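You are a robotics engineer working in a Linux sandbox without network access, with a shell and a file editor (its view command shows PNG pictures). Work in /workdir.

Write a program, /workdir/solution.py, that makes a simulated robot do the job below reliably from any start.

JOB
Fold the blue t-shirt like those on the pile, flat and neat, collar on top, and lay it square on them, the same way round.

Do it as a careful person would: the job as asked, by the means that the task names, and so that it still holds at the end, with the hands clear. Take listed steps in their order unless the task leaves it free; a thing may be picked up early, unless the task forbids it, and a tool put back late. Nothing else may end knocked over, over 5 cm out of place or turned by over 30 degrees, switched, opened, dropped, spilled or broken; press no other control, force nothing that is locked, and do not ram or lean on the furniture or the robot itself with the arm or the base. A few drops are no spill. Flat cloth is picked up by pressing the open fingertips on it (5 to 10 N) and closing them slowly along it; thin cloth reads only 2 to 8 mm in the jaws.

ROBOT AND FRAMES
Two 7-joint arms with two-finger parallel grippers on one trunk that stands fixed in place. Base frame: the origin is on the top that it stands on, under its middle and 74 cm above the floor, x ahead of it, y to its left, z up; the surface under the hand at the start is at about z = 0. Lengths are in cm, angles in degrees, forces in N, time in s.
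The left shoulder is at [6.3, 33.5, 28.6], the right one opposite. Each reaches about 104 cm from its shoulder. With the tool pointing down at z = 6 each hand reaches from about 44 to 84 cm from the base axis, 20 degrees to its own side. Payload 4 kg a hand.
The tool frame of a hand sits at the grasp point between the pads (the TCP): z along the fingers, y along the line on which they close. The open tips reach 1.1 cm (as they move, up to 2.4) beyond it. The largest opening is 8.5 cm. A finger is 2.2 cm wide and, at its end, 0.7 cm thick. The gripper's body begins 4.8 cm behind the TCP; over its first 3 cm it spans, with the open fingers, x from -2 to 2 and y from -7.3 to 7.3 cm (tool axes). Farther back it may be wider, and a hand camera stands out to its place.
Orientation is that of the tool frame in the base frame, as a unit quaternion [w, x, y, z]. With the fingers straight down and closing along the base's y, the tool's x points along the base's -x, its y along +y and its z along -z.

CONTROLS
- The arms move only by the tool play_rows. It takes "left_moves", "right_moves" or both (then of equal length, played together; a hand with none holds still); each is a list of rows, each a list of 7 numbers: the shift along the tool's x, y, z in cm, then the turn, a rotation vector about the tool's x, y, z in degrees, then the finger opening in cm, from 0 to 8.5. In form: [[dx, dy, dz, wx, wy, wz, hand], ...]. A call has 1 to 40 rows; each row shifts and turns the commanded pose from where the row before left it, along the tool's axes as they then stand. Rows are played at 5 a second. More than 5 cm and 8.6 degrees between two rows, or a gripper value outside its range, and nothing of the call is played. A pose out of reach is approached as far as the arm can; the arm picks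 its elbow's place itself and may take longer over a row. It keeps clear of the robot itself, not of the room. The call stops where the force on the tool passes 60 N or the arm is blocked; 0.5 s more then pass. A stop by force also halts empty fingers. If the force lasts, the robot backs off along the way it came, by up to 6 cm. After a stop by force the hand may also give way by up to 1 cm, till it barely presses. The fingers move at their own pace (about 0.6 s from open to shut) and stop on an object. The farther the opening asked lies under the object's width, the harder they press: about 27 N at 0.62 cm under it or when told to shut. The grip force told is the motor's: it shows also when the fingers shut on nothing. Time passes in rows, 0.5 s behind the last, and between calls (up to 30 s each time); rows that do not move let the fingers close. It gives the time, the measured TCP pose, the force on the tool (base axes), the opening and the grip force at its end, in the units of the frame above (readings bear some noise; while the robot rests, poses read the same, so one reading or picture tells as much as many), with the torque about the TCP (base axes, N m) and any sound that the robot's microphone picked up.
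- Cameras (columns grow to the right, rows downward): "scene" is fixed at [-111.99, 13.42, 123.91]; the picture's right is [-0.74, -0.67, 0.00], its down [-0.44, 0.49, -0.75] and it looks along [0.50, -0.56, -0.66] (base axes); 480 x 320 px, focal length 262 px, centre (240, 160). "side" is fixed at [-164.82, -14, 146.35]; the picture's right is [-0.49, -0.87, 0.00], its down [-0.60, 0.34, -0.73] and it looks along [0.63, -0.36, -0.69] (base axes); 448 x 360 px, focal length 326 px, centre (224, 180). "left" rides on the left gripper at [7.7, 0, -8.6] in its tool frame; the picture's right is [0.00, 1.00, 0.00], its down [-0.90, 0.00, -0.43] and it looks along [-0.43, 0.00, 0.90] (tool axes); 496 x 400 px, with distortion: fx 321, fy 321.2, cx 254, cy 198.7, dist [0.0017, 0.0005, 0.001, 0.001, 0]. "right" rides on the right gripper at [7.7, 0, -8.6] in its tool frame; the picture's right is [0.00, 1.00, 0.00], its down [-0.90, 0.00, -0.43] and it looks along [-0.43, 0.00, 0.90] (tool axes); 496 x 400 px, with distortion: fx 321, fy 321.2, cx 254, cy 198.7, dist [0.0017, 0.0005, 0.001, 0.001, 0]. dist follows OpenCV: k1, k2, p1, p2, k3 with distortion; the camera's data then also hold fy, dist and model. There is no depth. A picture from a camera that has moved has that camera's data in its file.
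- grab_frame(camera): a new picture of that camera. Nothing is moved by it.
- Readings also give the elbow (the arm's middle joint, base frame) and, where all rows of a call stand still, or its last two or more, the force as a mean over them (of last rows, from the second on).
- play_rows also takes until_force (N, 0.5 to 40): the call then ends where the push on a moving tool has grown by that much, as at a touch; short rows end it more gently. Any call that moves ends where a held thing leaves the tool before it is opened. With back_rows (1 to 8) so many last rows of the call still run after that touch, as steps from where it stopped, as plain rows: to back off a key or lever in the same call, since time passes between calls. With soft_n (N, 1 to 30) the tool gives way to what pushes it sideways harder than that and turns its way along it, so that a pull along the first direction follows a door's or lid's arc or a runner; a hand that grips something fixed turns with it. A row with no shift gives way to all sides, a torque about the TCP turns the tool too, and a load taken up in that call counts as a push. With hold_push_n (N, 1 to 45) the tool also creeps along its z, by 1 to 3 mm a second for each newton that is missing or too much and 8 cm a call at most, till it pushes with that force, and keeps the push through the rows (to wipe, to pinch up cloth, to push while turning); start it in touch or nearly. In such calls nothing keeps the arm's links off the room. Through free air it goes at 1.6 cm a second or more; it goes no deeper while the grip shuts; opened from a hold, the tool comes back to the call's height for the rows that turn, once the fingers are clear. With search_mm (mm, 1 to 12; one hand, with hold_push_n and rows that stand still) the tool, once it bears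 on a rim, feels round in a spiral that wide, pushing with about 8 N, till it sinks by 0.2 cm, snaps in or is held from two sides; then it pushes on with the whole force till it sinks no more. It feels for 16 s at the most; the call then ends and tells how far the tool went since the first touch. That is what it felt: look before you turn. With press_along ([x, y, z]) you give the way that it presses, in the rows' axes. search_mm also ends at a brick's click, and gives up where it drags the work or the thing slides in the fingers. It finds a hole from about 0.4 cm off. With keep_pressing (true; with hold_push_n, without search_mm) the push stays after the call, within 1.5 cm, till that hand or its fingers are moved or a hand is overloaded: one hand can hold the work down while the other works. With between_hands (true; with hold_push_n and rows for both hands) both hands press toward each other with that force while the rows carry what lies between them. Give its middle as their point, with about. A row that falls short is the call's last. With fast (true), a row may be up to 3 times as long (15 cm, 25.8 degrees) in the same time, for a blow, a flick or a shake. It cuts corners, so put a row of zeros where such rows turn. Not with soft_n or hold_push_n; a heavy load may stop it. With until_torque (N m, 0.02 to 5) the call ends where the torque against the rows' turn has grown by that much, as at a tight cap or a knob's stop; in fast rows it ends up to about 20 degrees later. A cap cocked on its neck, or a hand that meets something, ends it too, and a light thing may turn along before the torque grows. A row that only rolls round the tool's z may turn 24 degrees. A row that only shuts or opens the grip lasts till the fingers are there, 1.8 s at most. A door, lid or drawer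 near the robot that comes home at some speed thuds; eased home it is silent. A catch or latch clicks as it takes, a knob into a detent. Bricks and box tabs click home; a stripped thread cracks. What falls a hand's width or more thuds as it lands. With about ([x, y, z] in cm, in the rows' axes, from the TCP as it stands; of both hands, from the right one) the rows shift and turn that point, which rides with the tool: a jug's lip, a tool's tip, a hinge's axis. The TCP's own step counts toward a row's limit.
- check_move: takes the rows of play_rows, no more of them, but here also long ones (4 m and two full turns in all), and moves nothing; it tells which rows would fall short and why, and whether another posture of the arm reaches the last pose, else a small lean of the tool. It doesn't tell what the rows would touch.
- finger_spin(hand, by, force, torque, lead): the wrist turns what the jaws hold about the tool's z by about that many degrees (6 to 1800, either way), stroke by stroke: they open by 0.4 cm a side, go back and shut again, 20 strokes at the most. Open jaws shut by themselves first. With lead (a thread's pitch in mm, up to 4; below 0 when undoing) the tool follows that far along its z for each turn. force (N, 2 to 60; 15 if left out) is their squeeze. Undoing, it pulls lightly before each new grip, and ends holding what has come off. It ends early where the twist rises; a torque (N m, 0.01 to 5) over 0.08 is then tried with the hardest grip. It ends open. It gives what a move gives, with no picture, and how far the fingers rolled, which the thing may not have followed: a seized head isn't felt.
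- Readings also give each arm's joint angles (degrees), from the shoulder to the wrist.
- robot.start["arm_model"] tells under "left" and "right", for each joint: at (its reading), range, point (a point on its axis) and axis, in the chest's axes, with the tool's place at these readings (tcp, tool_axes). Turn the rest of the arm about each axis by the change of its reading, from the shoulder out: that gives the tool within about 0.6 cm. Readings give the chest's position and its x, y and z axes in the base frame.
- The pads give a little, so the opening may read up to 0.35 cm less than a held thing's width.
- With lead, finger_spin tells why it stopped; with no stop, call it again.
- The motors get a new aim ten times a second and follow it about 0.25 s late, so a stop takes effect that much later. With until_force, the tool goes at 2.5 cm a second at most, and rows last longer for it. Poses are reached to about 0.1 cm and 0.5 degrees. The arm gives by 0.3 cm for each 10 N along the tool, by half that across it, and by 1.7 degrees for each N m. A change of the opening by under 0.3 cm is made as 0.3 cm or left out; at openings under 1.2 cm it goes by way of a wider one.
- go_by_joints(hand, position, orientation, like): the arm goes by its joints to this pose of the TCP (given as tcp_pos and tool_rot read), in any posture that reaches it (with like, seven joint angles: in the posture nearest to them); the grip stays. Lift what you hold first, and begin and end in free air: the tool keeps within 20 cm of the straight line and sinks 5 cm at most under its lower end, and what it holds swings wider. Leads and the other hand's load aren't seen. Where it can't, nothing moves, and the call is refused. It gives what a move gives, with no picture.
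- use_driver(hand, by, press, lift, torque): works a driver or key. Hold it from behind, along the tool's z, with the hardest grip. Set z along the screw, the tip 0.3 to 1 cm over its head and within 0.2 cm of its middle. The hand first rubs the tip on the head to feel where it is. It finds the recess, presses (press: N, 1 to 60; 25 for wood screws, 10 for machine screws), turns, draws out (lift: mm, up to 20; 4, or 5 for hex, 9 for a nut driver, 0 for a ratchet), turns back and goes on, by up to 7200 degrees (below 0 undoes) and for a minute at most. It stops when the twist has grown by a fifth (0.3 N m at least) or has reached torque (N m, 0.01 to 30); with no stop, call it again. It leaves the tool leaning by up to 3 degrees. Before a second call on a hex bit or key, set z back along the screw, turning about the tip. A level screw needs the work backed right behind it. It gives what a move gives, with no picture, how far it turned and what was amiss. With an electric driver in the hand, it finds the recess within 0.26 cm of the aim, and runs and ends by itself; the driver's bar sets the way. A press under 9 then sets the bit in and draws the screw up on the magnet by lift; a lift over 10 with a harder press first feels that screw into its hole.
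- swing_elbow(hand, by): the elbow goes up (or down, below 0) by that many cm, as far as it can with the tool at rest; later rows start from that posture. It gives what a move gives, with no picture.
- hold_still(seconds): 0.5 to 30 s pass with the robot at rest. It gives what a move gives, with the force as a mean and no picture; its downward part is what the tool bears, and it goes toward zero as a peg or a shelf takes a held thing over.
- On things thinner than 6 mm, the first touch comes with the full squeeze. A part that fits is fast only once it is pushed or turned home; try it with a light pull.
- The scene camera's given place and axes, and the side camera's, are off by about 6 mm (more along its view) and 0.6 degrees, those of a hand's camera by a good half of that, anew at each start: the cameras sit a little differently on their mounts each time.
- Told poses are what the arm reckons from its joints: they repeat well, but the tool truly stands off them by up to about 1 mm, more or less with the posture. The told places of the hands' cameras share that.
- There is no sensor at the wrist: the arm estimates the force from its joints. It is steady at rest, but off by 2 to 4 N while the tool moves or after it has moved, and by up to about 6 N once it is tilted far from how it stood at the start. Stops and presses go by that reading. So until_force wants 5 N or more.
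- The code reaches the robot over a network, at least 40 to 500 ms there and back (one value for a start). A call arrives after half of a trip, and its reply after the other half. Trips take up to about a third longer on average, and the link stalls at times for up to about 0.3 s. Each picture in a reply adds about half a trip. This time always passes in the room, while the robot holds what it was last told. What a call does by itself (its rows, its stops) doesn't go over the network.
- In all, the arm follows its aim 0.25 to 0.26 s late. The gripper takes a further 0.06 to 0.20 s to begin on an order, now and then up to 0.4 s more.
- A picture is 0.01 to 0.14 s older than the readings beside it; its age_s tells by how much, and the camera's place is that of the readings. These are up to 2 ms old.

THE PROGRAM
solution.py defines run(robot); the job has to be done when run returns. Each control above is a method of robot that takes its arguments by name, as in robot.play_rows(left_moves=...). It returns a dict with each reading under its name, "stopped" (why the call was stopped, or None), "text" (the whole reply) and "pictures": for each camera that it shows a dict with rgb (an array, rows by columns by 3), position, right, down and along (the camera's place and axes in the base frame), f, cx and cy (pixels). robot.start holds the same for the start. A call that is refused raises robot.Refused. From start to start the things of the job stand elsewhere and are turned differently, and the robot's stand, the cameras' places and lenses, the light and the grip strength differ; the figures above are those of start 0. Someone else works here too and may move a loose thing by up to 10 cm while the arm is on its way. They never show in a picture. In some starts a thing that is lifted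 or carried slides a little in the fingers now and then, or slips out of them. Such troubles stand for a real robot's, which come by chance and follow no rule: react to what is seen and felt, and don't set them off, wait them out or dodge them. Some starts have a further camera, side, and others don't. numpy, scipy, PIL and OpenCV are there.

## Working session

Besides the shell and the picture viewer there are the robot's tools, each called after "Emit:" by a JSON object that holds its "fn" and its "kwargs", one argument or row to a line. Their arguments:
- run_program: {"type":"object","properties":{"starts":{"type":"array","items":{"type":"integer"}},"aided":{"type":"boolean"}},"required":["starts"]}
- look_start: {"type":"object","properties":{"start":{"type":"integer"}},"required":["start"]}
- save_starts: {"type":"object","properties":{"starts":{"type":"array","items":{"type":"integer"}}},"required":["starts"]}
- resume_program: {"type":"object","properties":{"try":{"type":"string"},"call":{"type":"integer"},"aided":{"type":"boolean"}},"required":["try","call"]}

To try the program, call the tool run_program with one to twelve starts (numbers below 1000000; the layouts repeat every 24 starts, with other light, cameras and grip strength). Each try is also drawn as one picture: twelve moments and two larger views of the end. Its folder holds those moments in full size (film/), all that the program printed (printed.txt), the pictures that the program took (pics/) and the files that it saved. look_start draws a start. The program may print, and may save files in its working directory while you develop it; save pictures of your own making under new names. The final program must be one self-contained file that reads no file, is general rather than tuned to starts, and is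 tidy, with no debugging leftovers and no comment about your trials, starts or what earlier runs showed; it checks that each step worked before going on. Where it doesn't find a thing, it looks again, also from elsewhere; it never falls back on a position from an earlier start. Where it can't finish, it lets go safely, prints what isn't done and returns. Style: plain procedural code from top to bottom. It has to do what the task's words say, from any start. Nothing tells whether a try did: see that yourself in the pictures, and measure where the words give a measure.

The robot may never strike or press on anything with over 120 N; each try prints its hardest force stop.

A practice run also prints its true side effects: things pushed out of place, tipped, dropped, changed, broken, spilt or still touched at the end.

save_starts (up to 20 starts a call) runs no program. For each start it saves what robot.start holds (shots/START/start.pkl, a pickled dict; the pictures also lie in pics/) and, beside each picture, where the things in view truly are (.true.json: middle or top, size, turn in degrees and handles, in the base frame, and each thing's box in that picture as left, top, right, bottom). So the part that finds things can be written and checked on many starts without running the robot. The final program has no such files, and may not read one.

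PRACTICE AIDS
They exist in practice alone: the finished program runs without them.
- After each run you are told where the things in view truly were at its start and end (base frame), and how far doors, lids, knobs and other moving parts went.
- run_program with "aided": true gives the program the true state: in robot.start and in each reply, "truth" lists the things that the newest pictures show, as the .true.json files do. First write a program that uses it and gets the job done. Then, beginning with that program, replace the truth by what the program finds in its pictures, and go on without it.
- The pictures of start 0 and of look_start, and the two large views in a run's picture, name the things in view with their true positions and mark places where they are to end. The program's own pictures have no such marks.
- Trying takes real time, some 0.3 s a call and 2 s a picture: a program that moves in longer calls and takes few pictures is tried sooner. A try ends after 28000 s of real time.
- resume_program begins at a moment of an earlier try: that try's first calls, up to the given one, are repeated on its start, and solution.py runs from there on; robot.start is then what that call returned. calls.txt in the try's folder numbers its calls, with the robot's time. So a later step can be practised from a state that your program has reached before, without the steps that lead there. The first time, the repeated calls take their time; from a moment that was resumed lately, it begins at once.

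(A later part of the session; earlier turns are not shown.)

```bash
cd /workdir && cat >> ends.txt <<E
069 62028 53.4 -59.0 -44
069 62029 56.3 -53.7 -46
069 62030 53.6 -57.6 -45
069 62031 22.0 -58.1 -87
069 62032 57.9 -51.8 -45
069 62034 53.9 -57.1 -45
069 62035 55.0 -54.6 -45
069 62036 17.0 -58.7 -89
069 62037 15.3 -58.4 -90
069 62038 53.1 -58.5 -45
069 62039 52.7 -58.5 -43
E
python3 ze.py 069 6 6; cat runs/069_start62033/printed.txt; cat runs/069_start62033/calls.txt; ls runs/069_start62033 runs/069_start62033/pics runs/069_start62033/film
```

```text
62028 outline beyond the pile: left -1.0 right 1.5 collar 0.1 fold -0.3 | size 29.2 x 37.0
62029 outline beyond the pile: left 1.0 right -0.1 collar 1.4 fold 0.9 | size 29.5 x 39.5
62030 outline beyond the pile: left 0.9 right 0.2 collar 0.9 fold -0.3 | size 29.7 x 37.8
62031 outline beyond the pile: left -0.5 right 0.2 collar -0.1 fold 0.4 | size 28.3 x 37.5
62032 outline beyond the pile: left 1.0 right 0.5 collar 0.9 fold -0.3 | size 30.2 x 37.8
62034 outline beyond the pile: left 0.4 right 0.7 collar 0.6 fold -0.6 | size 29.7 x 37.2
62035 outline beyond the pile: left 1.0 right -0.3 collar 0.6 fold -0.4 | size 29.3 x 37.3
62036 outline beyond the pile: left 1.0 right -0.3 collar 1.2 fold -0.3 | size 29.3 x 38.2
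62037 outline beyond the pile: left 0.2 right 0.4 collar -0.3 fold 0.4 | size 29.2 x 37.3
62038 outline beyond the pile: left 0.9 right 0.9 collar -1.1 fold 2.1 | size 30.3 x 38.2
62039 outline beyond the pile: left 1.5 right -1.0 collar 1.2 fold -1.1 | size 29.2 x 37.3
A move was stopped in row 17 (left hand): the held thing left the tool; the commanded pose is now the measured one
The job is not done: the hem's corners were not found
1 2.4 s play_rows
2 2.6 s grab_frame
3 2.7 s grab_frame
4 4.4 s play_rows
5 4.5 s grab_frame
6 7.0 s play_rows
7 11.3 s play_rows
8 12.4 s play_rows
9 19.0 s play_rows
10 20.9 s play_rows
11 21.0 s grab_frame
12 22.9 s play_rows
13 23.0 s grab_frame
14 24.4 s swing_elbow
15 27.6 s play_rows
16 28.7 s hold_still
17 31.1 s play_rows
18 35.3 s play_rows
19 35.4 s grab_frame
20 39.8 s play_rows
21 40.9 s hold_still
22 46.1 s play_rows
23 47.5 s play_rows
24 51.1 s play_rows
25 54.3 s go_by_joints
26 55.7 s play_rows
27 58.9 s play_rows
28 61.3 s go_by_joints
29 66.3 s play_rows
30 68.4 s swing_elbow
31 70.2 s play_rows
32 70.3 s grab_frame
33 72.5 s play_rows
34 72.6 s grab_frame
35 74.9 s play_rows
36 75.0 s grab_frame
37 77.5 s play_rows
38 77.6 s grab_frame
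39 80.8 s play_rows
runs/069_start62033:
calls.txt
film
film.png
pics
printed.txt
solution.py

runs/069_start62033/film:
00_0s.png
01_7s.png
02_12s.png
03_24s.png
04_31s.png
05_40s.png
06_46s.png
07_51s.png
08_59s.png
09_72s.png
10_78s.png
11_81s.png

runs/069_start62033/pics:
000_left.json
000_left.png
000_right.json
000_right.png
000_scene.json
000_scene.png
000_side.json
000_side.png
002_left.json
002_left.png
003_right.json
003_right.png
005_right.json
005_right.png
014_left.json
014_left.png
016_left.json
016_left.png
024_right.json
024_right.png
042_left.json
042_left.png
045_left.json
045_left.png
047_left.json
047_left.png
049_left.json
049_left.png
```

View /workdir/v/a.png

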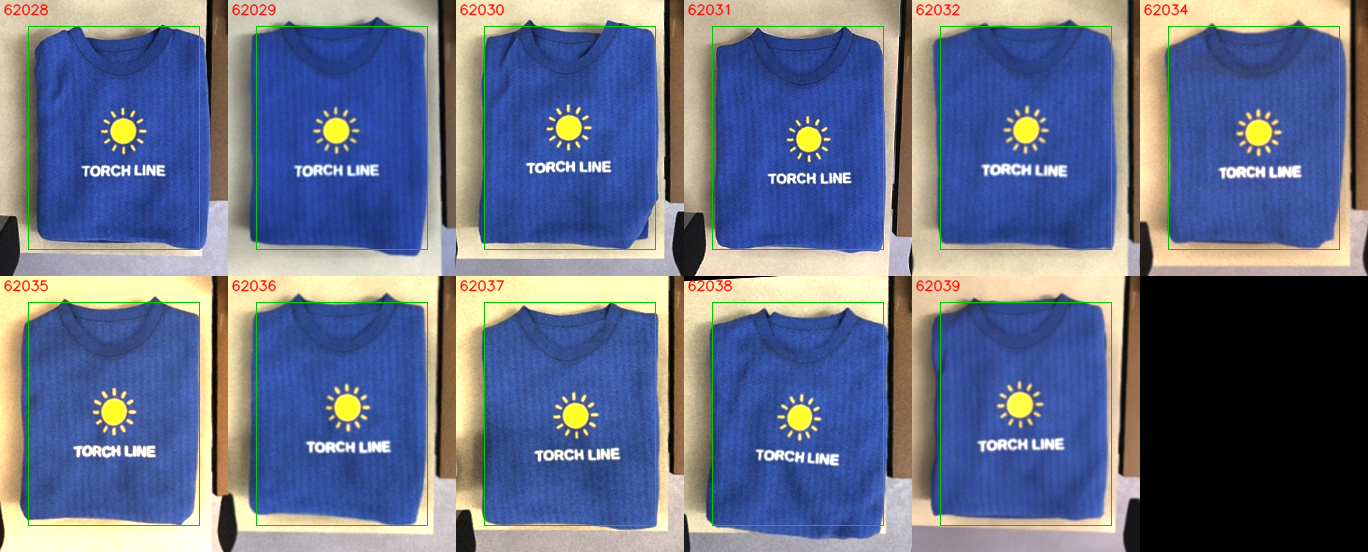

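```bash
cd /workdir && cat job.py
```

```text
# ---------------------------------------------------------------- the job

def look(targets, height=52.0):
    """Bring hand cameras over points of the table and take their pictures."""
    goals = dict(state["pose"])
    for hand, xy in targets.items():
        waits = other(hand) in targets and goals[other(hand)] is state["pose"][other(hand)]
        goals[hand] = view_pose(hand, xy, height, None, None if waits else goals[other(hand)])
    go({hand: goals[hand] for hand in targets}, 8.5)
    return [picture(hand) for hand in targets]


def locate_wall():
    """Find the wall in the hands' pictures, raising their view till it shows."""
    cams = [prepared(hand, state["reply"]) for hand in HANDS]
    for shift, lean in ((0, 0), (8, 0), (6, 20), (0, 20)):
        if shift or lean:
            travel({hand: [state["pose"][hand] + [-shift, 0, shift, lean, 0, 0]] for hand in HANDS})
            cams += [picture(hand) for hand in HANDS]
        state["wall"] = find_wall(cams)
        if state["wall"]:
            return cams
    raise Trouble("the wall behind the table was not found")


def pile_in(cams, near, half, top):
    """The folded shirt that lies nearest to a place in these pictures, if one shows whole."""
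    view = top_view(cams, near, half, top - 0.8)
    shapes = [folded_shape(view, *found) for found in find_prints(view)]
    return min(filter(None, shapes), key=lambda shape: np.linalg.norm(shape["sun"] - near), default=None)


def on_pile(xy, margin):
    pile = state["pile"]
    offset = np.abs(local(pile["frame"], xy) - [0, pile["length"] / 2])
    return (offset < np.array([pile["width"], pile["length"]]) / 2 + margin).all(-1)


def above(xy, height):
    """The point so high over the table or, where that lies, over the pile."""
    return np.r_[xy, height + state["top"] * on_pile(xy, 1.0)]


def unfolded_cloth(view):
    """The pieces of blue cloth that lie on the table apart from the pile."""
    out = from_wall(view["xy"])
    return blobs(view["blue"] & ~on_pile(view["xy"], 2.0) & (out > 0) & (out < TABLE_DEPTH), 60)


def feel_height(xy):
    """Touch what lies at a point with the right hand's fingertips and tell its height."""
    touch = level_pose("right", np.r_[xy, 12], [state["pose"]["right"][5]])
    go({"right": touch}, 0.0)
    play(steps_through({"right": [moved(touch, [0, 0, -11.5])]}, 0.5), until_force=6)
    felt, height = state["reply"]["stopped"], state["pose"]["right"][2] - touch_height(touch)
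    travel({"right": [touch]})
    if not felt:
        raise Trouble("the pile's top was not felt")
    return height


def locate_pile(cams):
    """Search along the table for the pile, measure it from above and feel its height."""
    for left, right in ((-35, -75), (-10, -50), (15, -100)):
        cams += look({"left": spot(left, 36), "right": spot(right, 44)})
        found = find_prints(top_view(cams, spot(-45, 35), 85, 3.0))
        for frame, cloth in sorted(found, key=lambda item: item[1].sum()):
            close = look({"right": frame[0]}, 54.0)
            state["pile"] = pile_in(close, frame[0], 35, 3.0)
            if state["pile"]:
                anchor(place(state["pile"]["frame"], 0, state["pile"]["length"] / 2))  # dbg
                state["top"] = feel_height(state["pile"]["sun"])
                state["pile"] = pile_in(close, frame[0], 35, state["top"]) or state["pile"]
                show("pile", state["pile"], state["top"])  # dbg
                return cams + close
    raise Trouble("the pile was not found")


def corners_in(cams, near, half):
    """The square corners of the unfolded shirt that show around a place."""
    view = top_view(cams, near, half, 0.2)
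    return [corner for cloth in unfolded_cloth(view) for corner in square_corners(*outline(view, cloth))]


def locate_hem(cams, known):
    """The hem's two corners: for the left hand the one on the right, and the other way round."""
    view = top_view(cams, spot(-30, 35), 85, 2.0)
    pieces = unfolded_cloth(view)
    near = view["xy"][pieces[0]].mean(0) if pieces else spot(0, 35)
    for along, out, height in ((0, 3, 54), (-10, 8, 48), (10, 8, 48), (0, -8, 54)):
        cam = look({"left": near + spot(along, out) - spot(0, 0)}, height)
        corners = corners_in(cam, near, 45) + known
        show("corners", [(c["tip"], c["flaw"]) for c in corners])  # dbg
        pairs = [(a, b) for a in corners for b in corners if 24 < along_wall(b["tip"] - a["tip"])
                 and np.linalg.norm(b["tip"] - a["tip"]) < 52]
        if pairs:
            return dict(zip(HANDS, min(pairs, key=lambda pair: pair[0]["flaw"] + pair[1]["flaw"])))
    raise Trouble("the hem's corners were not found")


def holds(hand):
    """Whether a shut hand has cloth between its pads."""
    return 0.1 < state["opening"][hand] < 1.8


def inside(corner):
    return corner["tip"] + 2.8 * (corner["back"] + corner["ahead"])


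def corner_grasp(hand, corner, beside):
    """A grasp just inside a corner, from which the wrist can turn half way round."""
    return level_pose(hand, np.r_[inside(corner), 0], np.arange(-120, 400, 10), beside, 100.0)


def close_look(hand, corner, first):
    """Look at a corner again from close by and give the grasp for it.

    The second corner may have been dragged along while the first one was drawn aside,
    and one that the fingers have had may be too rumpled to show as a corner.
    """
    beside = state["pose"][other(hand)]
    grasp = corner_grasp(hand, corner, beside)
    go({hand: view_pose(hand, inside(corner), 26.0, [grasp[5]], beside)}, 8.5)
    alike = [seen for seen in corners_in([picture(hand)], corner["tip"], 25) if seen["back"] @ corner["back"] > 0.4]
    seen = min(alike, key=lambda seen: np.linalg.norm(seen["tip"] - corner["tip"]), default=None)
    shift = seen["tip"] - corner["tip"] if seen else np.full(2, np.inf)
    show("corner", shift.round(1).tolist())  # dbg
    if np.linalg.norm(shift) < 3:
        corner["tip"] = seen["tip"]
        grasp = moved(grasp, np.r_[shift, 0])
    elif np.linalg.norm(shift) < 15 and not first:
        corner.update(seen)
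        grasp = corner_grasp(hand, corner, beside)
        go({hand: moved(grasp, [0, 0, 9])}, 4.0)
    elif first and "handled" not in corner:
        raise Slipped("the hem's corner is no longer there")
    return grasp


def take_corner(hand, corner, grasps):
    """Pinch a corner and add that grasp to the others."""
    for gap in (4.0, 4.5, 5.0):
        grasp = close_look(hand, corner, not grasps)
        if V.force == 2 and grasps and not state.get("forced"): state["forced"] = 1; grasp = moved(grasp, np.r_[-6 * (corner["back"] + corner["ahead"]), 0])  # dbg
        if V.force == 5 and not state.get("forced"): state["forced"] = 1; grasp = moved(grasp, np.r_[-6 * (corner["back"] + corner["ahead"]), 0])  # dbg
        pinch({hand: grasp}, gap)
        if holds(hand):
            grasps[hand] = grasp
            return
        let_go([hand])
        corner["handled"] = True
    raise Slipped("the hem's corner was not caught")


def draw_off_mast(corner):
    """Drag a corner away from the mast, by a pinch well inside it, and tell where it then lies."""
    inward = unit(corner["back"] + corner["ahead"])
    grasp = level_pose("left", np.r_[corner["tip"] + 11 * inward, 0], np.arange(-120, 400, 10), state["pose"]["right"])
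    go({"left": moved(grasp, [0, 0, 9])}, 4.0)
    pinch({"left": grasp})
    travel({"left": [moved(state["pose"]["left"], np.r_[10 * inward, 0.5])]}, None, 2.0)
    let_go(["left"])
    return dict(corner, tip=corner["tip"] + 11.3 * inward, flaw=3.0)


def make_room(grasp, corner):
    """Draw the left hand's corner aside, round the other corner, till the right hand can get at that."""
    arm, waits = grasp[:2] - corner["tip"], []
    wanted = moved(corner_grasp("right", corner, None), [0, 0, 10])
    for turn in range(15, 91, 15):
        tip = np.r_[corner["tip"] + 0.85 * np.linalg.norm(arm) * direction(heading(arm) + turn), 11 + turn / 10]
        poses, costs = loose(tip, grasp, turn, LEVEL)
        waits.append((poses, costs))
        costs = costs + strain("left", poses, wanted, 3.0)
        if costs.min() < 3:
            break
    show("wait", turn)  # dbg
    waits[-1] = poses, costs
    travel(plan({"left": [(moved(state["pose"]["left"], [0, 0, 4])[None], 0.0)] + waits}))


def put_back(grasps):
    """After a slip, lay what is still held where it was taken."""
    holding = [hand for hand in grasps if holds(hand)]
    for hand in holding:
        if np.linalg.norm((grasps[hand] - state["pose"][hand])[:3]) > 20:
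            go({hand: moved(grasps[hand], [0, 0, 12])})
        travel({hand: [moved(grasps[hand], [0, 0, 1])]}, None, 3.0)
    let_go(grasps)


def spread_shirt(cams, wanted):
    """Take the hem's corners crosswise and spread the shirt out by them."""
    centre, known = lay_place(wanted), []
    show("centre", centre - along_wall(state["pile"]["sun"]))  # dbg
    for _ in range(5):
        go({"right": view_pose("right", state["pile"]["sun"] - 8 * left_of(state["wall"][0]), 54.0)})
        hem, grasps = locate_hem(cams, known), {}
        if np.linalg.norm(hem["right"]["tip"]) < 11:
            known = [draw_off_mast(hem["right"])]
            continue
        try:
            take_corner("left", hem["left"], grasps)
            make_room(grasps["left"], hem["right"])
            take_corner("right", hem["right"], grasps)
            spread_out(grasps, centre)
            return spot(centre, 24)
        except Slipped:
            held = {hand: grasp for hand, grasp in grasps.items() if holds(hand)}
            if len(held) == 1:
                step_aside(other(*held))
            if held:
                put_back(held)
            known = [dict(hem[hand], flaw=3.0, handled=True) for hand in held]
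    raise Trouble("the hem could not be held")


def lay_place(wanted):
    """How near to the wanted place along the wall the shirt can be spread out and folded, clear of the robot."""
    def cost(along):
        clash = sum(max(0.0, 29 - abs(along_wall(foot) - along)) ** 2
                    for foot in (np.zeros(2), *SHOULDER.values()) if from_wall(foot) < 54)
        for hand, x in (("left", 21.5), ("right", -21.5)):
            upright = np.r_[0, 0, 0, 0, 0, heading(spot(along + x, 47) - SHOULDER[hand][:2]) + 180]
            for out, height, weight in ((49, 3, 3.0), (3, 72, 0.0), (11, 61, 0.0)):
                poses, leaning = loose(spot(along + x, out, height), upright, 0, LEVEL)
                clash += (strain(hand, poses) + weight * leaning).min()
        clash += ridge_pair(spot(along + 20, 41, 0), spot(along - 20, 41, 0))[1]
        clash += ridge_pair(spot(along + 14, 15, 0), spot(along + 14, 38, 0))[1]
        return clash + 0.3 * max(0.0, wanted - along) ** 2 + 0.03 * along

    return min(wanted + np.arange(-20, 14, 1.0), key=cost)


def spread_out(grasps, centre):
    """Turn the shirt round by its hem, hang it out and lay it on its back, with its collar to the wall."""
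    left, right = tips()
    bearing = heading(state["wall"][0]) + wrap(heading(left - right) - heading(state["wall"][0]))
    stations = [(left + 4 * UP, right + 10 * UP, LEVEL)]
    for share in np.arange(1, 7) / 6:
        middle = spot(centre - 2.5, 22) + (1 - share) ** 2 * ((left + right)[:2] / 2 - spot(centre - 2.5, 22))
        half = (15 + 5.5 * share) * direction(bearing + share * (heading(left_of(state["wall"][0])) - bearing))
        height = 14 + 44 * share
        stations.append((np.r_[middle + half, height], np.r_[middle - half, height], LEVEL))

    def level(out, height, along=centre):
        return above(spot(along + HALF_SPAN, out), height), above(spot(along - HALF_SPAN, out), height), LEVEL

    carry(grasps, stations + [level(13, LAY_WAY[0][1], centre - 2.5)], 5.0, loose)
    wait(0.6)
    film()  # dbg
    carry(grasps, [level(*point) for point in LAY_WAY], 3.5, loose)
    let_go(gap=8.5)     # a corner that is twisted round a finger comes off as it opens wide


def step_aside(hand):
    """Take a hand up and out of the other one's way."""
    first = along_wall(state["pile"]["frame"][0])
    tip = spot(first - 8, 36, 42) if hand == "right" else spot(first + 50, 20, 36)
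    go({hand: level_pose(hand, tip, state["pose"][hand][5] + np.arange(-90, 91, 15))}, 8.5)


def overview(near, z, height):
    """Look down on a place with the hand on its side."""
    hand = "left" if along_wall(near - state["pile"]["frame"][0]) > 20 else "right"
    yaws = heading(state["wall"][0]) + np.array([-180, 180] if hand == "right" else [-180, 0, 180, 360])
    step_aside(other(hand))
    go({hand: view_pose(hand, near, height, yaws, state["pose"][other(hand)])}, 8.5)
    return top_view([picture(hand)], near, 45, z)


def side_edge(rim, side, top, bottom):
    """How far to one side the shirt reaches between two heights; a safe guess where that does not show."""
    x = side * rim[(side * rim[:, 0] > 7) & (rim[:, 1] > top) & (rim[:, 1] < bottom), 0]
    if len(x) < 5 or x.max() > HALF_BODY + 5:
        return HALF_BODY - 2
    return min(np.median(x[x > x.max() - 2.5]), HALF_BODY + 0.7)


def end_edge(rim):
    """How far the shirt reaches below its collar."""
    ys = rim[(np.abs(rim[:, 0]) < 10) & (rim[:, 1] > 25), 1]
    if len(ys) < 5:
        raise Trouble("the shirt's lower edge was not seen")
    return np.median(ys)


def take_fold(grasps, gap):
    """Pinch a ridge of the cloth with both hands."""
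    go({hand: moved(grasps[hand], [0, 0, 9]) for hand in HANDS}, gap)
    pinch(grasps, gap)
    if not all(map(holds, HANDS)):
        raise Slipped("the cloth was not caught")


def work_shift():
    """How far the pile has to go to the left and toward the wall for both hands to reach all over it."""
    collar = state["pile"]["frame"][0]
    for back in (0.0, from_wall(collar) - 11):
        out = from_wall(collar) - back + 10 - from_wall(SHOULDER["left"])
        limit = along_wall(SHOULDER["left"]) - np.sqrt(REACH ** 2 - out ** 2)
        left = max(0.0, limit - (along_wall(collar) - HALF_FOLDED - 0.7))
        if left < PILE_PLAY or along_wall(SHOULDER["right"]) - along_wall(collar) - left > 34:
            break
    return left, back


def swung_clear(frame, corner, edge):
    """A shirt's frame with the fold end swung left: clear of an edge on its right, as far as the mast allows."""
    short = edge + HALF_BODY + 1.5 - along_wall(place(frame, 0, corner[1]))
    for shift in np.arange(np.clip(short, 0, 6.5), 0, -0.5):
        down = direction(heading(frame[1]) - np.degrees(0.8 * shift / (corner[1] - 3)))
        swung = place(frame, 0.2 * shift, 3) - 3 * down, down
        if np.linalg.norm(place(swung, *corner)) > 8.3:
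            show("swung", short, shift)  # dbg
            return swung
    return frame


def fold_hem_under(near, edge):
    """Lift the shirt by a line across its waist and lay it down again with the lower half beneath."""
    for attempt in range(3):
        waist = state["pile"]["length"] + 1.1 - PLEAT * bool(attempt)
        frame, rim = see_shirt(near, False)
        left, right = (side_edge(rim, side, waist - 7, waist) - 2.8 for side in (1, -1))
        show("open", frame, left, right, collar_tips(rim))  # dbg
        laid = swung_clear(frame, (left + 0.6, waist - 0.5), edge)

        def level(axes, y, height, lean=0, wider=0.6):
            return (*[above(place(axes, x, y), height) for x in (left + wider, -right - wider)], -lean * axes[1])

        grasps = ridge_pair(*level(frame, waist, 0, 0, 0)[:2])[0]
        try:
            take_fold(grasps, WAIST_GAP + 0.5 * attempt)
            carry(grasps, [level(frame, waist - 1.5, 4, 0, 0), level(frame, waist - 12.5, 17),
                           level(frame, 8.5, 29.5), level(laid, 5, 32.5)])
        except Slipped:
            put_back(grasps)
            continue
        film()  # dbg
        carry(grasps, [level(laid, 5, 30.5), level(laid, waist - 14.5, 16),
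                       level(laid, waist - 3.5, 5, 20), level(laid, waist - 0.5, 1, 30)], 3.5)
        let_go()
        return place(laid, 0, COLLAR_TO_SUN)
    raise Trouble("the shirt's waist could not be held")


def push_pile(goal, x, y):
    """Push the pile by its foot, along its own x or y, till that side is where the goal frame has it."""
    pile = state["pile"]
    size = np.array([pile["width"], pile["length"]]) / 2
    side = [0, size[1]] - np.array([x, y]) * (size + 1.8)
    start, stop = place(pile["frame"], *(side - 2.5 * np.array([x, y]))), place(goal, *side)
    way = place(goal, x, y) - goal[0]
    stop = start + way * ((stop - start) @ way)
    poses, costs = ridge_poses("right", np.r_[start, 0], way)
    leans = poses[:, 3:5] @ way
    poses[:, :3] += 1.25 * rotation(poses).apply([0, 0, 1]) + np.outer(0.5 + np.abs(np.sin(np.radians(leans))), UP)
    costs += 0.01 * (leans - 25 * (x < 0 or y > 0)) ** 2 + 0.05 * over(-10 - leans)     # the wrist stays off the pile
    for shift in (13 * UP, np.r_[stop - start, 0], np.r_[stop - start, 13]):
        costs += strain("right", moved(poses, shift), state["pose"]["left"])
    first = poses[costs.argmin()]
    last = moved(first, np.r_[stop - start, 0])
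    go({"right": moved(first, [0, 0, 13])}, 8.5)
    travel({"right": [moved(first, 3 * UP)]})
    travel({"right": [first, last]}, None, 1.5)
    play(steps_through({"right": [moved(last, np.r_[-3.5 * way, 0.3])]}, 1.5), until_force=30)
    travel({"right": [moved(last, np.r_[-3.5 * way, 13])]})
    pile["frame"] = pile["frame"][0] + way * ((goal[0] - pile["frame"][0]) @ way), goal[1]


def see_print(near, z, folded=True):
    """The frame at the sun nearest to a place, square to the fold below it, and the cloth's rim in it."""
    for out, height in ((0, 56), (6, 50), (-6, 60)):
        view = overview(near - out * state["wall"][0], z, height)
        prints = sorted(find_prints(view), key=lambda found: np.linalg.norm(found[0][0] - near))
        if prints and np.linalg.norm(prints[0][0][0] - near) < 16:
            break
    else:
        raise Trouble("the print of a shirt was not found where it should lie")
    frame, (rim, real) = prints[0][0], outline(view, prints[0][1])
    if frame[1] @ state["wall"][0] > -0.9:
        raise Trouble("a shirt does not lie with its collar to the wall")
    for _ in range(2 * folded):
        x, y = local(frame, rim[real]).T
        end = edge_line(*[axis[(np.abs(x) < 10) & (y > 9) & (y < 25)] for axis in (x, y)])
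        frame = frame[0], direction(heading(frame[1]) + np.degrees(np.arctan(end[1] if end else 0)))
    return frame, local(frame, rim[real])


def see_shirt(near, folded=True):
    """The frame at the collar of the shirt on the table, and its rim in that frame."""
    frame, rim = see_print(near, 0.6, folded)
    return (place(frame, 0, -COLLAR_TO_SUN), frame[1]), rim + [0, COLLAR_TO_SUN]


def see_pile():
    """Find the pile again by the print on its top."""
    pile = state["pile"]
    frame = see_print(place(pile["frame"], *pile["sun_at"]), pile["print_height"])[0]
    down = direction(heading(frame[1]) - pile["print_turn"])
    pile["frame"] = place((frame[0], down), *-pile["sun_at"]), down
    show("pile", pile["frame"])  # dbg


def move_pile(goal):
    """Slide the pile to a frame, nearer to the wall only while it is not to the left, and look that it got there."""
    for _ in range(3):
        x, y = local(state["pile"]["frame"], goal[0])
        pushes = [push for push, far in (((np.sign(x), 0), x), ((0, np.sign(y)), y)) if abs(far) > PILE_PLAY]
        if not pushes:
            return
        step_aside("left")
        for push in pushes[::-1] if y < 0 else pushes:
            push_pile(goal, *push)
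        see_pile()
    if np.linalg.norm(state["pile"]["frame"][0] - goal[0]) > 4:
        raise Trouble("the pile did not slide to its place")


def collar_tips(rim):
    """The point midway between the collar's two tips, if they show."""
    x, y = rim.T
    left, right = (rim[np.argmin(y + 99 * ((side * x < 3) | (side * x > 11)))] for side in (1, -1))
    return (left + right) / 2 if 12 < left[0] - right[0] < 17 and max(abs(left[1]), abs(right[1])) < 3 else None


def pat_down(pats, gap):
    """Press the shirt on the pile flat, spot by spot, with the open fingertips."""
    pile, top = state["pile"], state["top"]
    spots = [place(pile["frame"], x, y) for x, y in pats]
    yaws, size = grid(heading(pile["frame"][1]) + np.arange(-450, 451, 180), np.arange(-36, 37, 12))
    poses = np.c_[np.zeros((len(yaws), 3)), (size * direction(yaws)).T, yaws]
    reach = (TIP - 0.0175 * gap ** 2) * rotation(poses).apply([0, 0, 1])
    reach[:, 2] -= np.abs(np.sin(np.radians(size)))
    choices = [(moved(poses, np.r_[xy, top + 0.7]) - np.c_[reach, 0 * reach], 0.003 * size ** 2) for xy in spots]
    lows = plan({"right": choices})["right"]
    go({"right": moved(lows[0], [0, 0, 9])}, gap)
    travel({"right": [moved(low, [0, 0, z]) for low in lows for z in (6, 1.5, 0, 0.1, 6)]}, None, 7.0)


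def over_pile(rows, x, height, lean=0, lead=0, lower=0):
    """A station over the pile for hands at two heights of the shirt; the right hand may lead to the right."""
    frame, z = state["pile"]["frame"], state["top"] + height
    return (place(frame, x, rows[0] + lower, z), place(frame, x - lead, rows[1] + lower - 0.012 * lead ** 2, z),
            -lean * left_of(frame[1]))


def roll_way(rows, gathered, sideways):
    """Stations from which the hanging shirt's right side lands on the pile, and the rest is turned over it.

    The hand at the thick, stiff end leads; the sideways share tells how far the shirt comes in across the pile.
    """
    hang, radius = HALF_BODY + HALF_FOLDED - gathered, 2 * HALF_FOLDED - gathered
    land, lower = HALF_BODY - 2 * HALF_FOLDED - 1, 0.4 + 0.9 * sideways
    return [over_pile(rows, land + 14, hang + 14 * sideways, 0, 0, lower),
            over_pile(rows, land + 4, hang + 5, 0, 1.5, lower),
            over_pile(rows, land, hang, 0, 3.0, lower),
            over_pile(rows, -HALF_FOLDED - 0.7, radius, 0, 5.8, lower),
            over_pile(rows, -HALF_FOLDED, radius - 1, -10, 5.8, lower),
            over_pile(rows, 0.3 * radius - HALF_FOLDED, 0.8 * radius - 1, -20, 2.9, -1.3),
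            over_pile(rows, 0.85 * radius - HALF_FOLDED, 0.25 * radius + 0.5, -25, 0, -0.4),
            over_pile(rows, radius - HALF_FOLDED + 0.5, 1.8, -25)]


def roll_onto_pile(near):
    """Lift the shirt by its left fold line and lay it on the pile, first one side under it and then the other."""
    pile = state["pile"]
    for attempt in range(3):
        frame, rim = see_shirt(near)
        length, collar = end_edge(rim), collar_tips(rim)
        show("shirt", frame, length, None if collar is None else collar.round(1).tolist())  # dbg
        if not -6 < length - pile["length"] < 3:
            raise Trouble("the hem did not fold under")
        hem = 2 * length - SHIRT_LENGTH
        rows = np.array([np.clip(hem + 1.2, 10, 11.5), length - 3.5])
        pleat = PLEAT * bool(attempt)
        line, gathered = HALF_FOLDED - pleat, SIDE_GAP / 2 - 0.5 + pleat
        askew = 0.0 if collar is None else 0.6 * np.clip(collar[0], -2, 2)
        grasps = ridge_pair(place(frame, line + askew, rows[0], 0), place(frame, line, rows[1], 0))[0]
        sideways = np.clip(abs(local(pile["frame"], frame[0])[1]) / 18, 0.4, 1)
        way = roll_way(rows + (pile["length"] - length) / 2 - 1.2, gathered, sideways)
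        clear = state["top"] + HALF_BODY + HALF_FOLDED - gathered + 6
        lift = [(place(frame, x, rows[0], z), place(frame, x, rows[1], z), LEVEL)
                for x, z in ((HALF_FOLDED - 1, 4), (2, 20), (-8, clear))]
        try:
            take_fold(grasps, SIDE_GAP)
            if min(state["opening"].values()) < 0.5 and not attempt:
                raise Slipped("the layers beneath were not caught")
            carry(grasps, lift + way[:1], 3.5)
        except Slipped:
            put_back(grasps)
            continue
        wait(0.6)
        film()  # dbg
        carry(grasps, way[1:], 3.0)
        let_go()
        return
    raise Trouble("the shirt's side could not be held")


def check_stack():
    """Measure the shirt on the pile; from now on its print tells where the pile is."""
    pile = state["pile"]
    height = state["top"] + 1.5
    frame, rim = see_print(place(pile["frame"], *pile["sun_at"]), height)
    pile.update(sun_at=local(pile["frame"], frame[0]), print_height=height,
                print_turn=wrap(heading(frame[1]) - heading(pile["frame"][1])))
    rim = local(pile["frame"], np.array([place(frame, *point) for point in rim]))
    outside = np.abs(rim - [0, pile["length"] / 2]) - np.array([pile["width"], pile["length"]]) / 2
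    show("end", pile["frame"])  # dbg
    show("stack", pile["sun_at"].round(1).tolist(), pile["print_turn"], outside.max(0).round(1).tolist())  # dbg
    return outside.max() < 3.2 and abs(pile["sun_at"][0]) < 2.5 and abs(pile["print_turn"]) < 8


def put_down():
    """Lower what the hands still hold to the table and let go of it."""
    if any(map(holds, HANDS)):
        lows = [spot(along_wall(tip), np.clip(from_wall(tip), 18, 40), min(tip[2], 12)) for tip in tips()]
        try:
            carry(dict(state["pose"]), [(*lows, LEVEL)], 4.0, loose)
        except Trouble:
            print("The shirt could not be lowered all the way.")
    let_go()


def fold_onto_pile():
    """The job's steps in their order."""
    cams = locate_pile(locate_wall())
    truth_table(state["robot"])  # dbg
    pile = state["pile"]
    pile.update(sun_at=local(pile["frame"], pile["sun"]), print_height=state["top"] - 0.8, print_turn=0.0)
    left, back = work_shift()
    show("shift", left, back)  # dbg
    work = place(pile["frame"], left, -back), pile["frame"][1]
    edge = along_wall(place(work, pile["width"] / 2 + 0.8, 8))
    near = fold_hem_under(spread_shirt(cams, edge + 26), edge if left > PILE_PLAY else -np.inf)
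    see_pile()
    state["home"] = pile["frame"]
    move_pile((work[0], pile["frame"][1]))
    roll_onto_pile(near)
    film()  # dbg
    step_aside("left")
    pat_down(BODY_PATS, 4.0)
    pat_down(END_PATS, 2.0)
    neat = check_stack()
    film()  # dbg
    move_pile(state["home"])
    show("end", pile["frame"])  # dbg
    film("scene", "right")  # dbg
    if not neat:
        print("The shirt is on the pile, but not square on it.")


@guarded  # dbg
def run(robot):
    """Do the job; where that fails, let go, put the pile back and say what is not done."""
    pick_variant(robot)  # dbg
    state.update(robot=robot, pose={}, opening={}, white={}, grip={hand: 8.5 for hand in HANDS}, home=None)
    note(robot.start)
    try:
        fold_onto_pile()
    except (Trouble, robot.Refused) as trouble:
        builtins.print("EXC", repr(trouble)); print(traceback.format_exc())  # dbg
        print("The job is not done:", trouble)
        try:
            put_down()
            if state["home"]:
                move_pile(state["home"])
        except (Trouble, robot.Refused) as trouble:
            print("Things could not be put back:", trouble)
```

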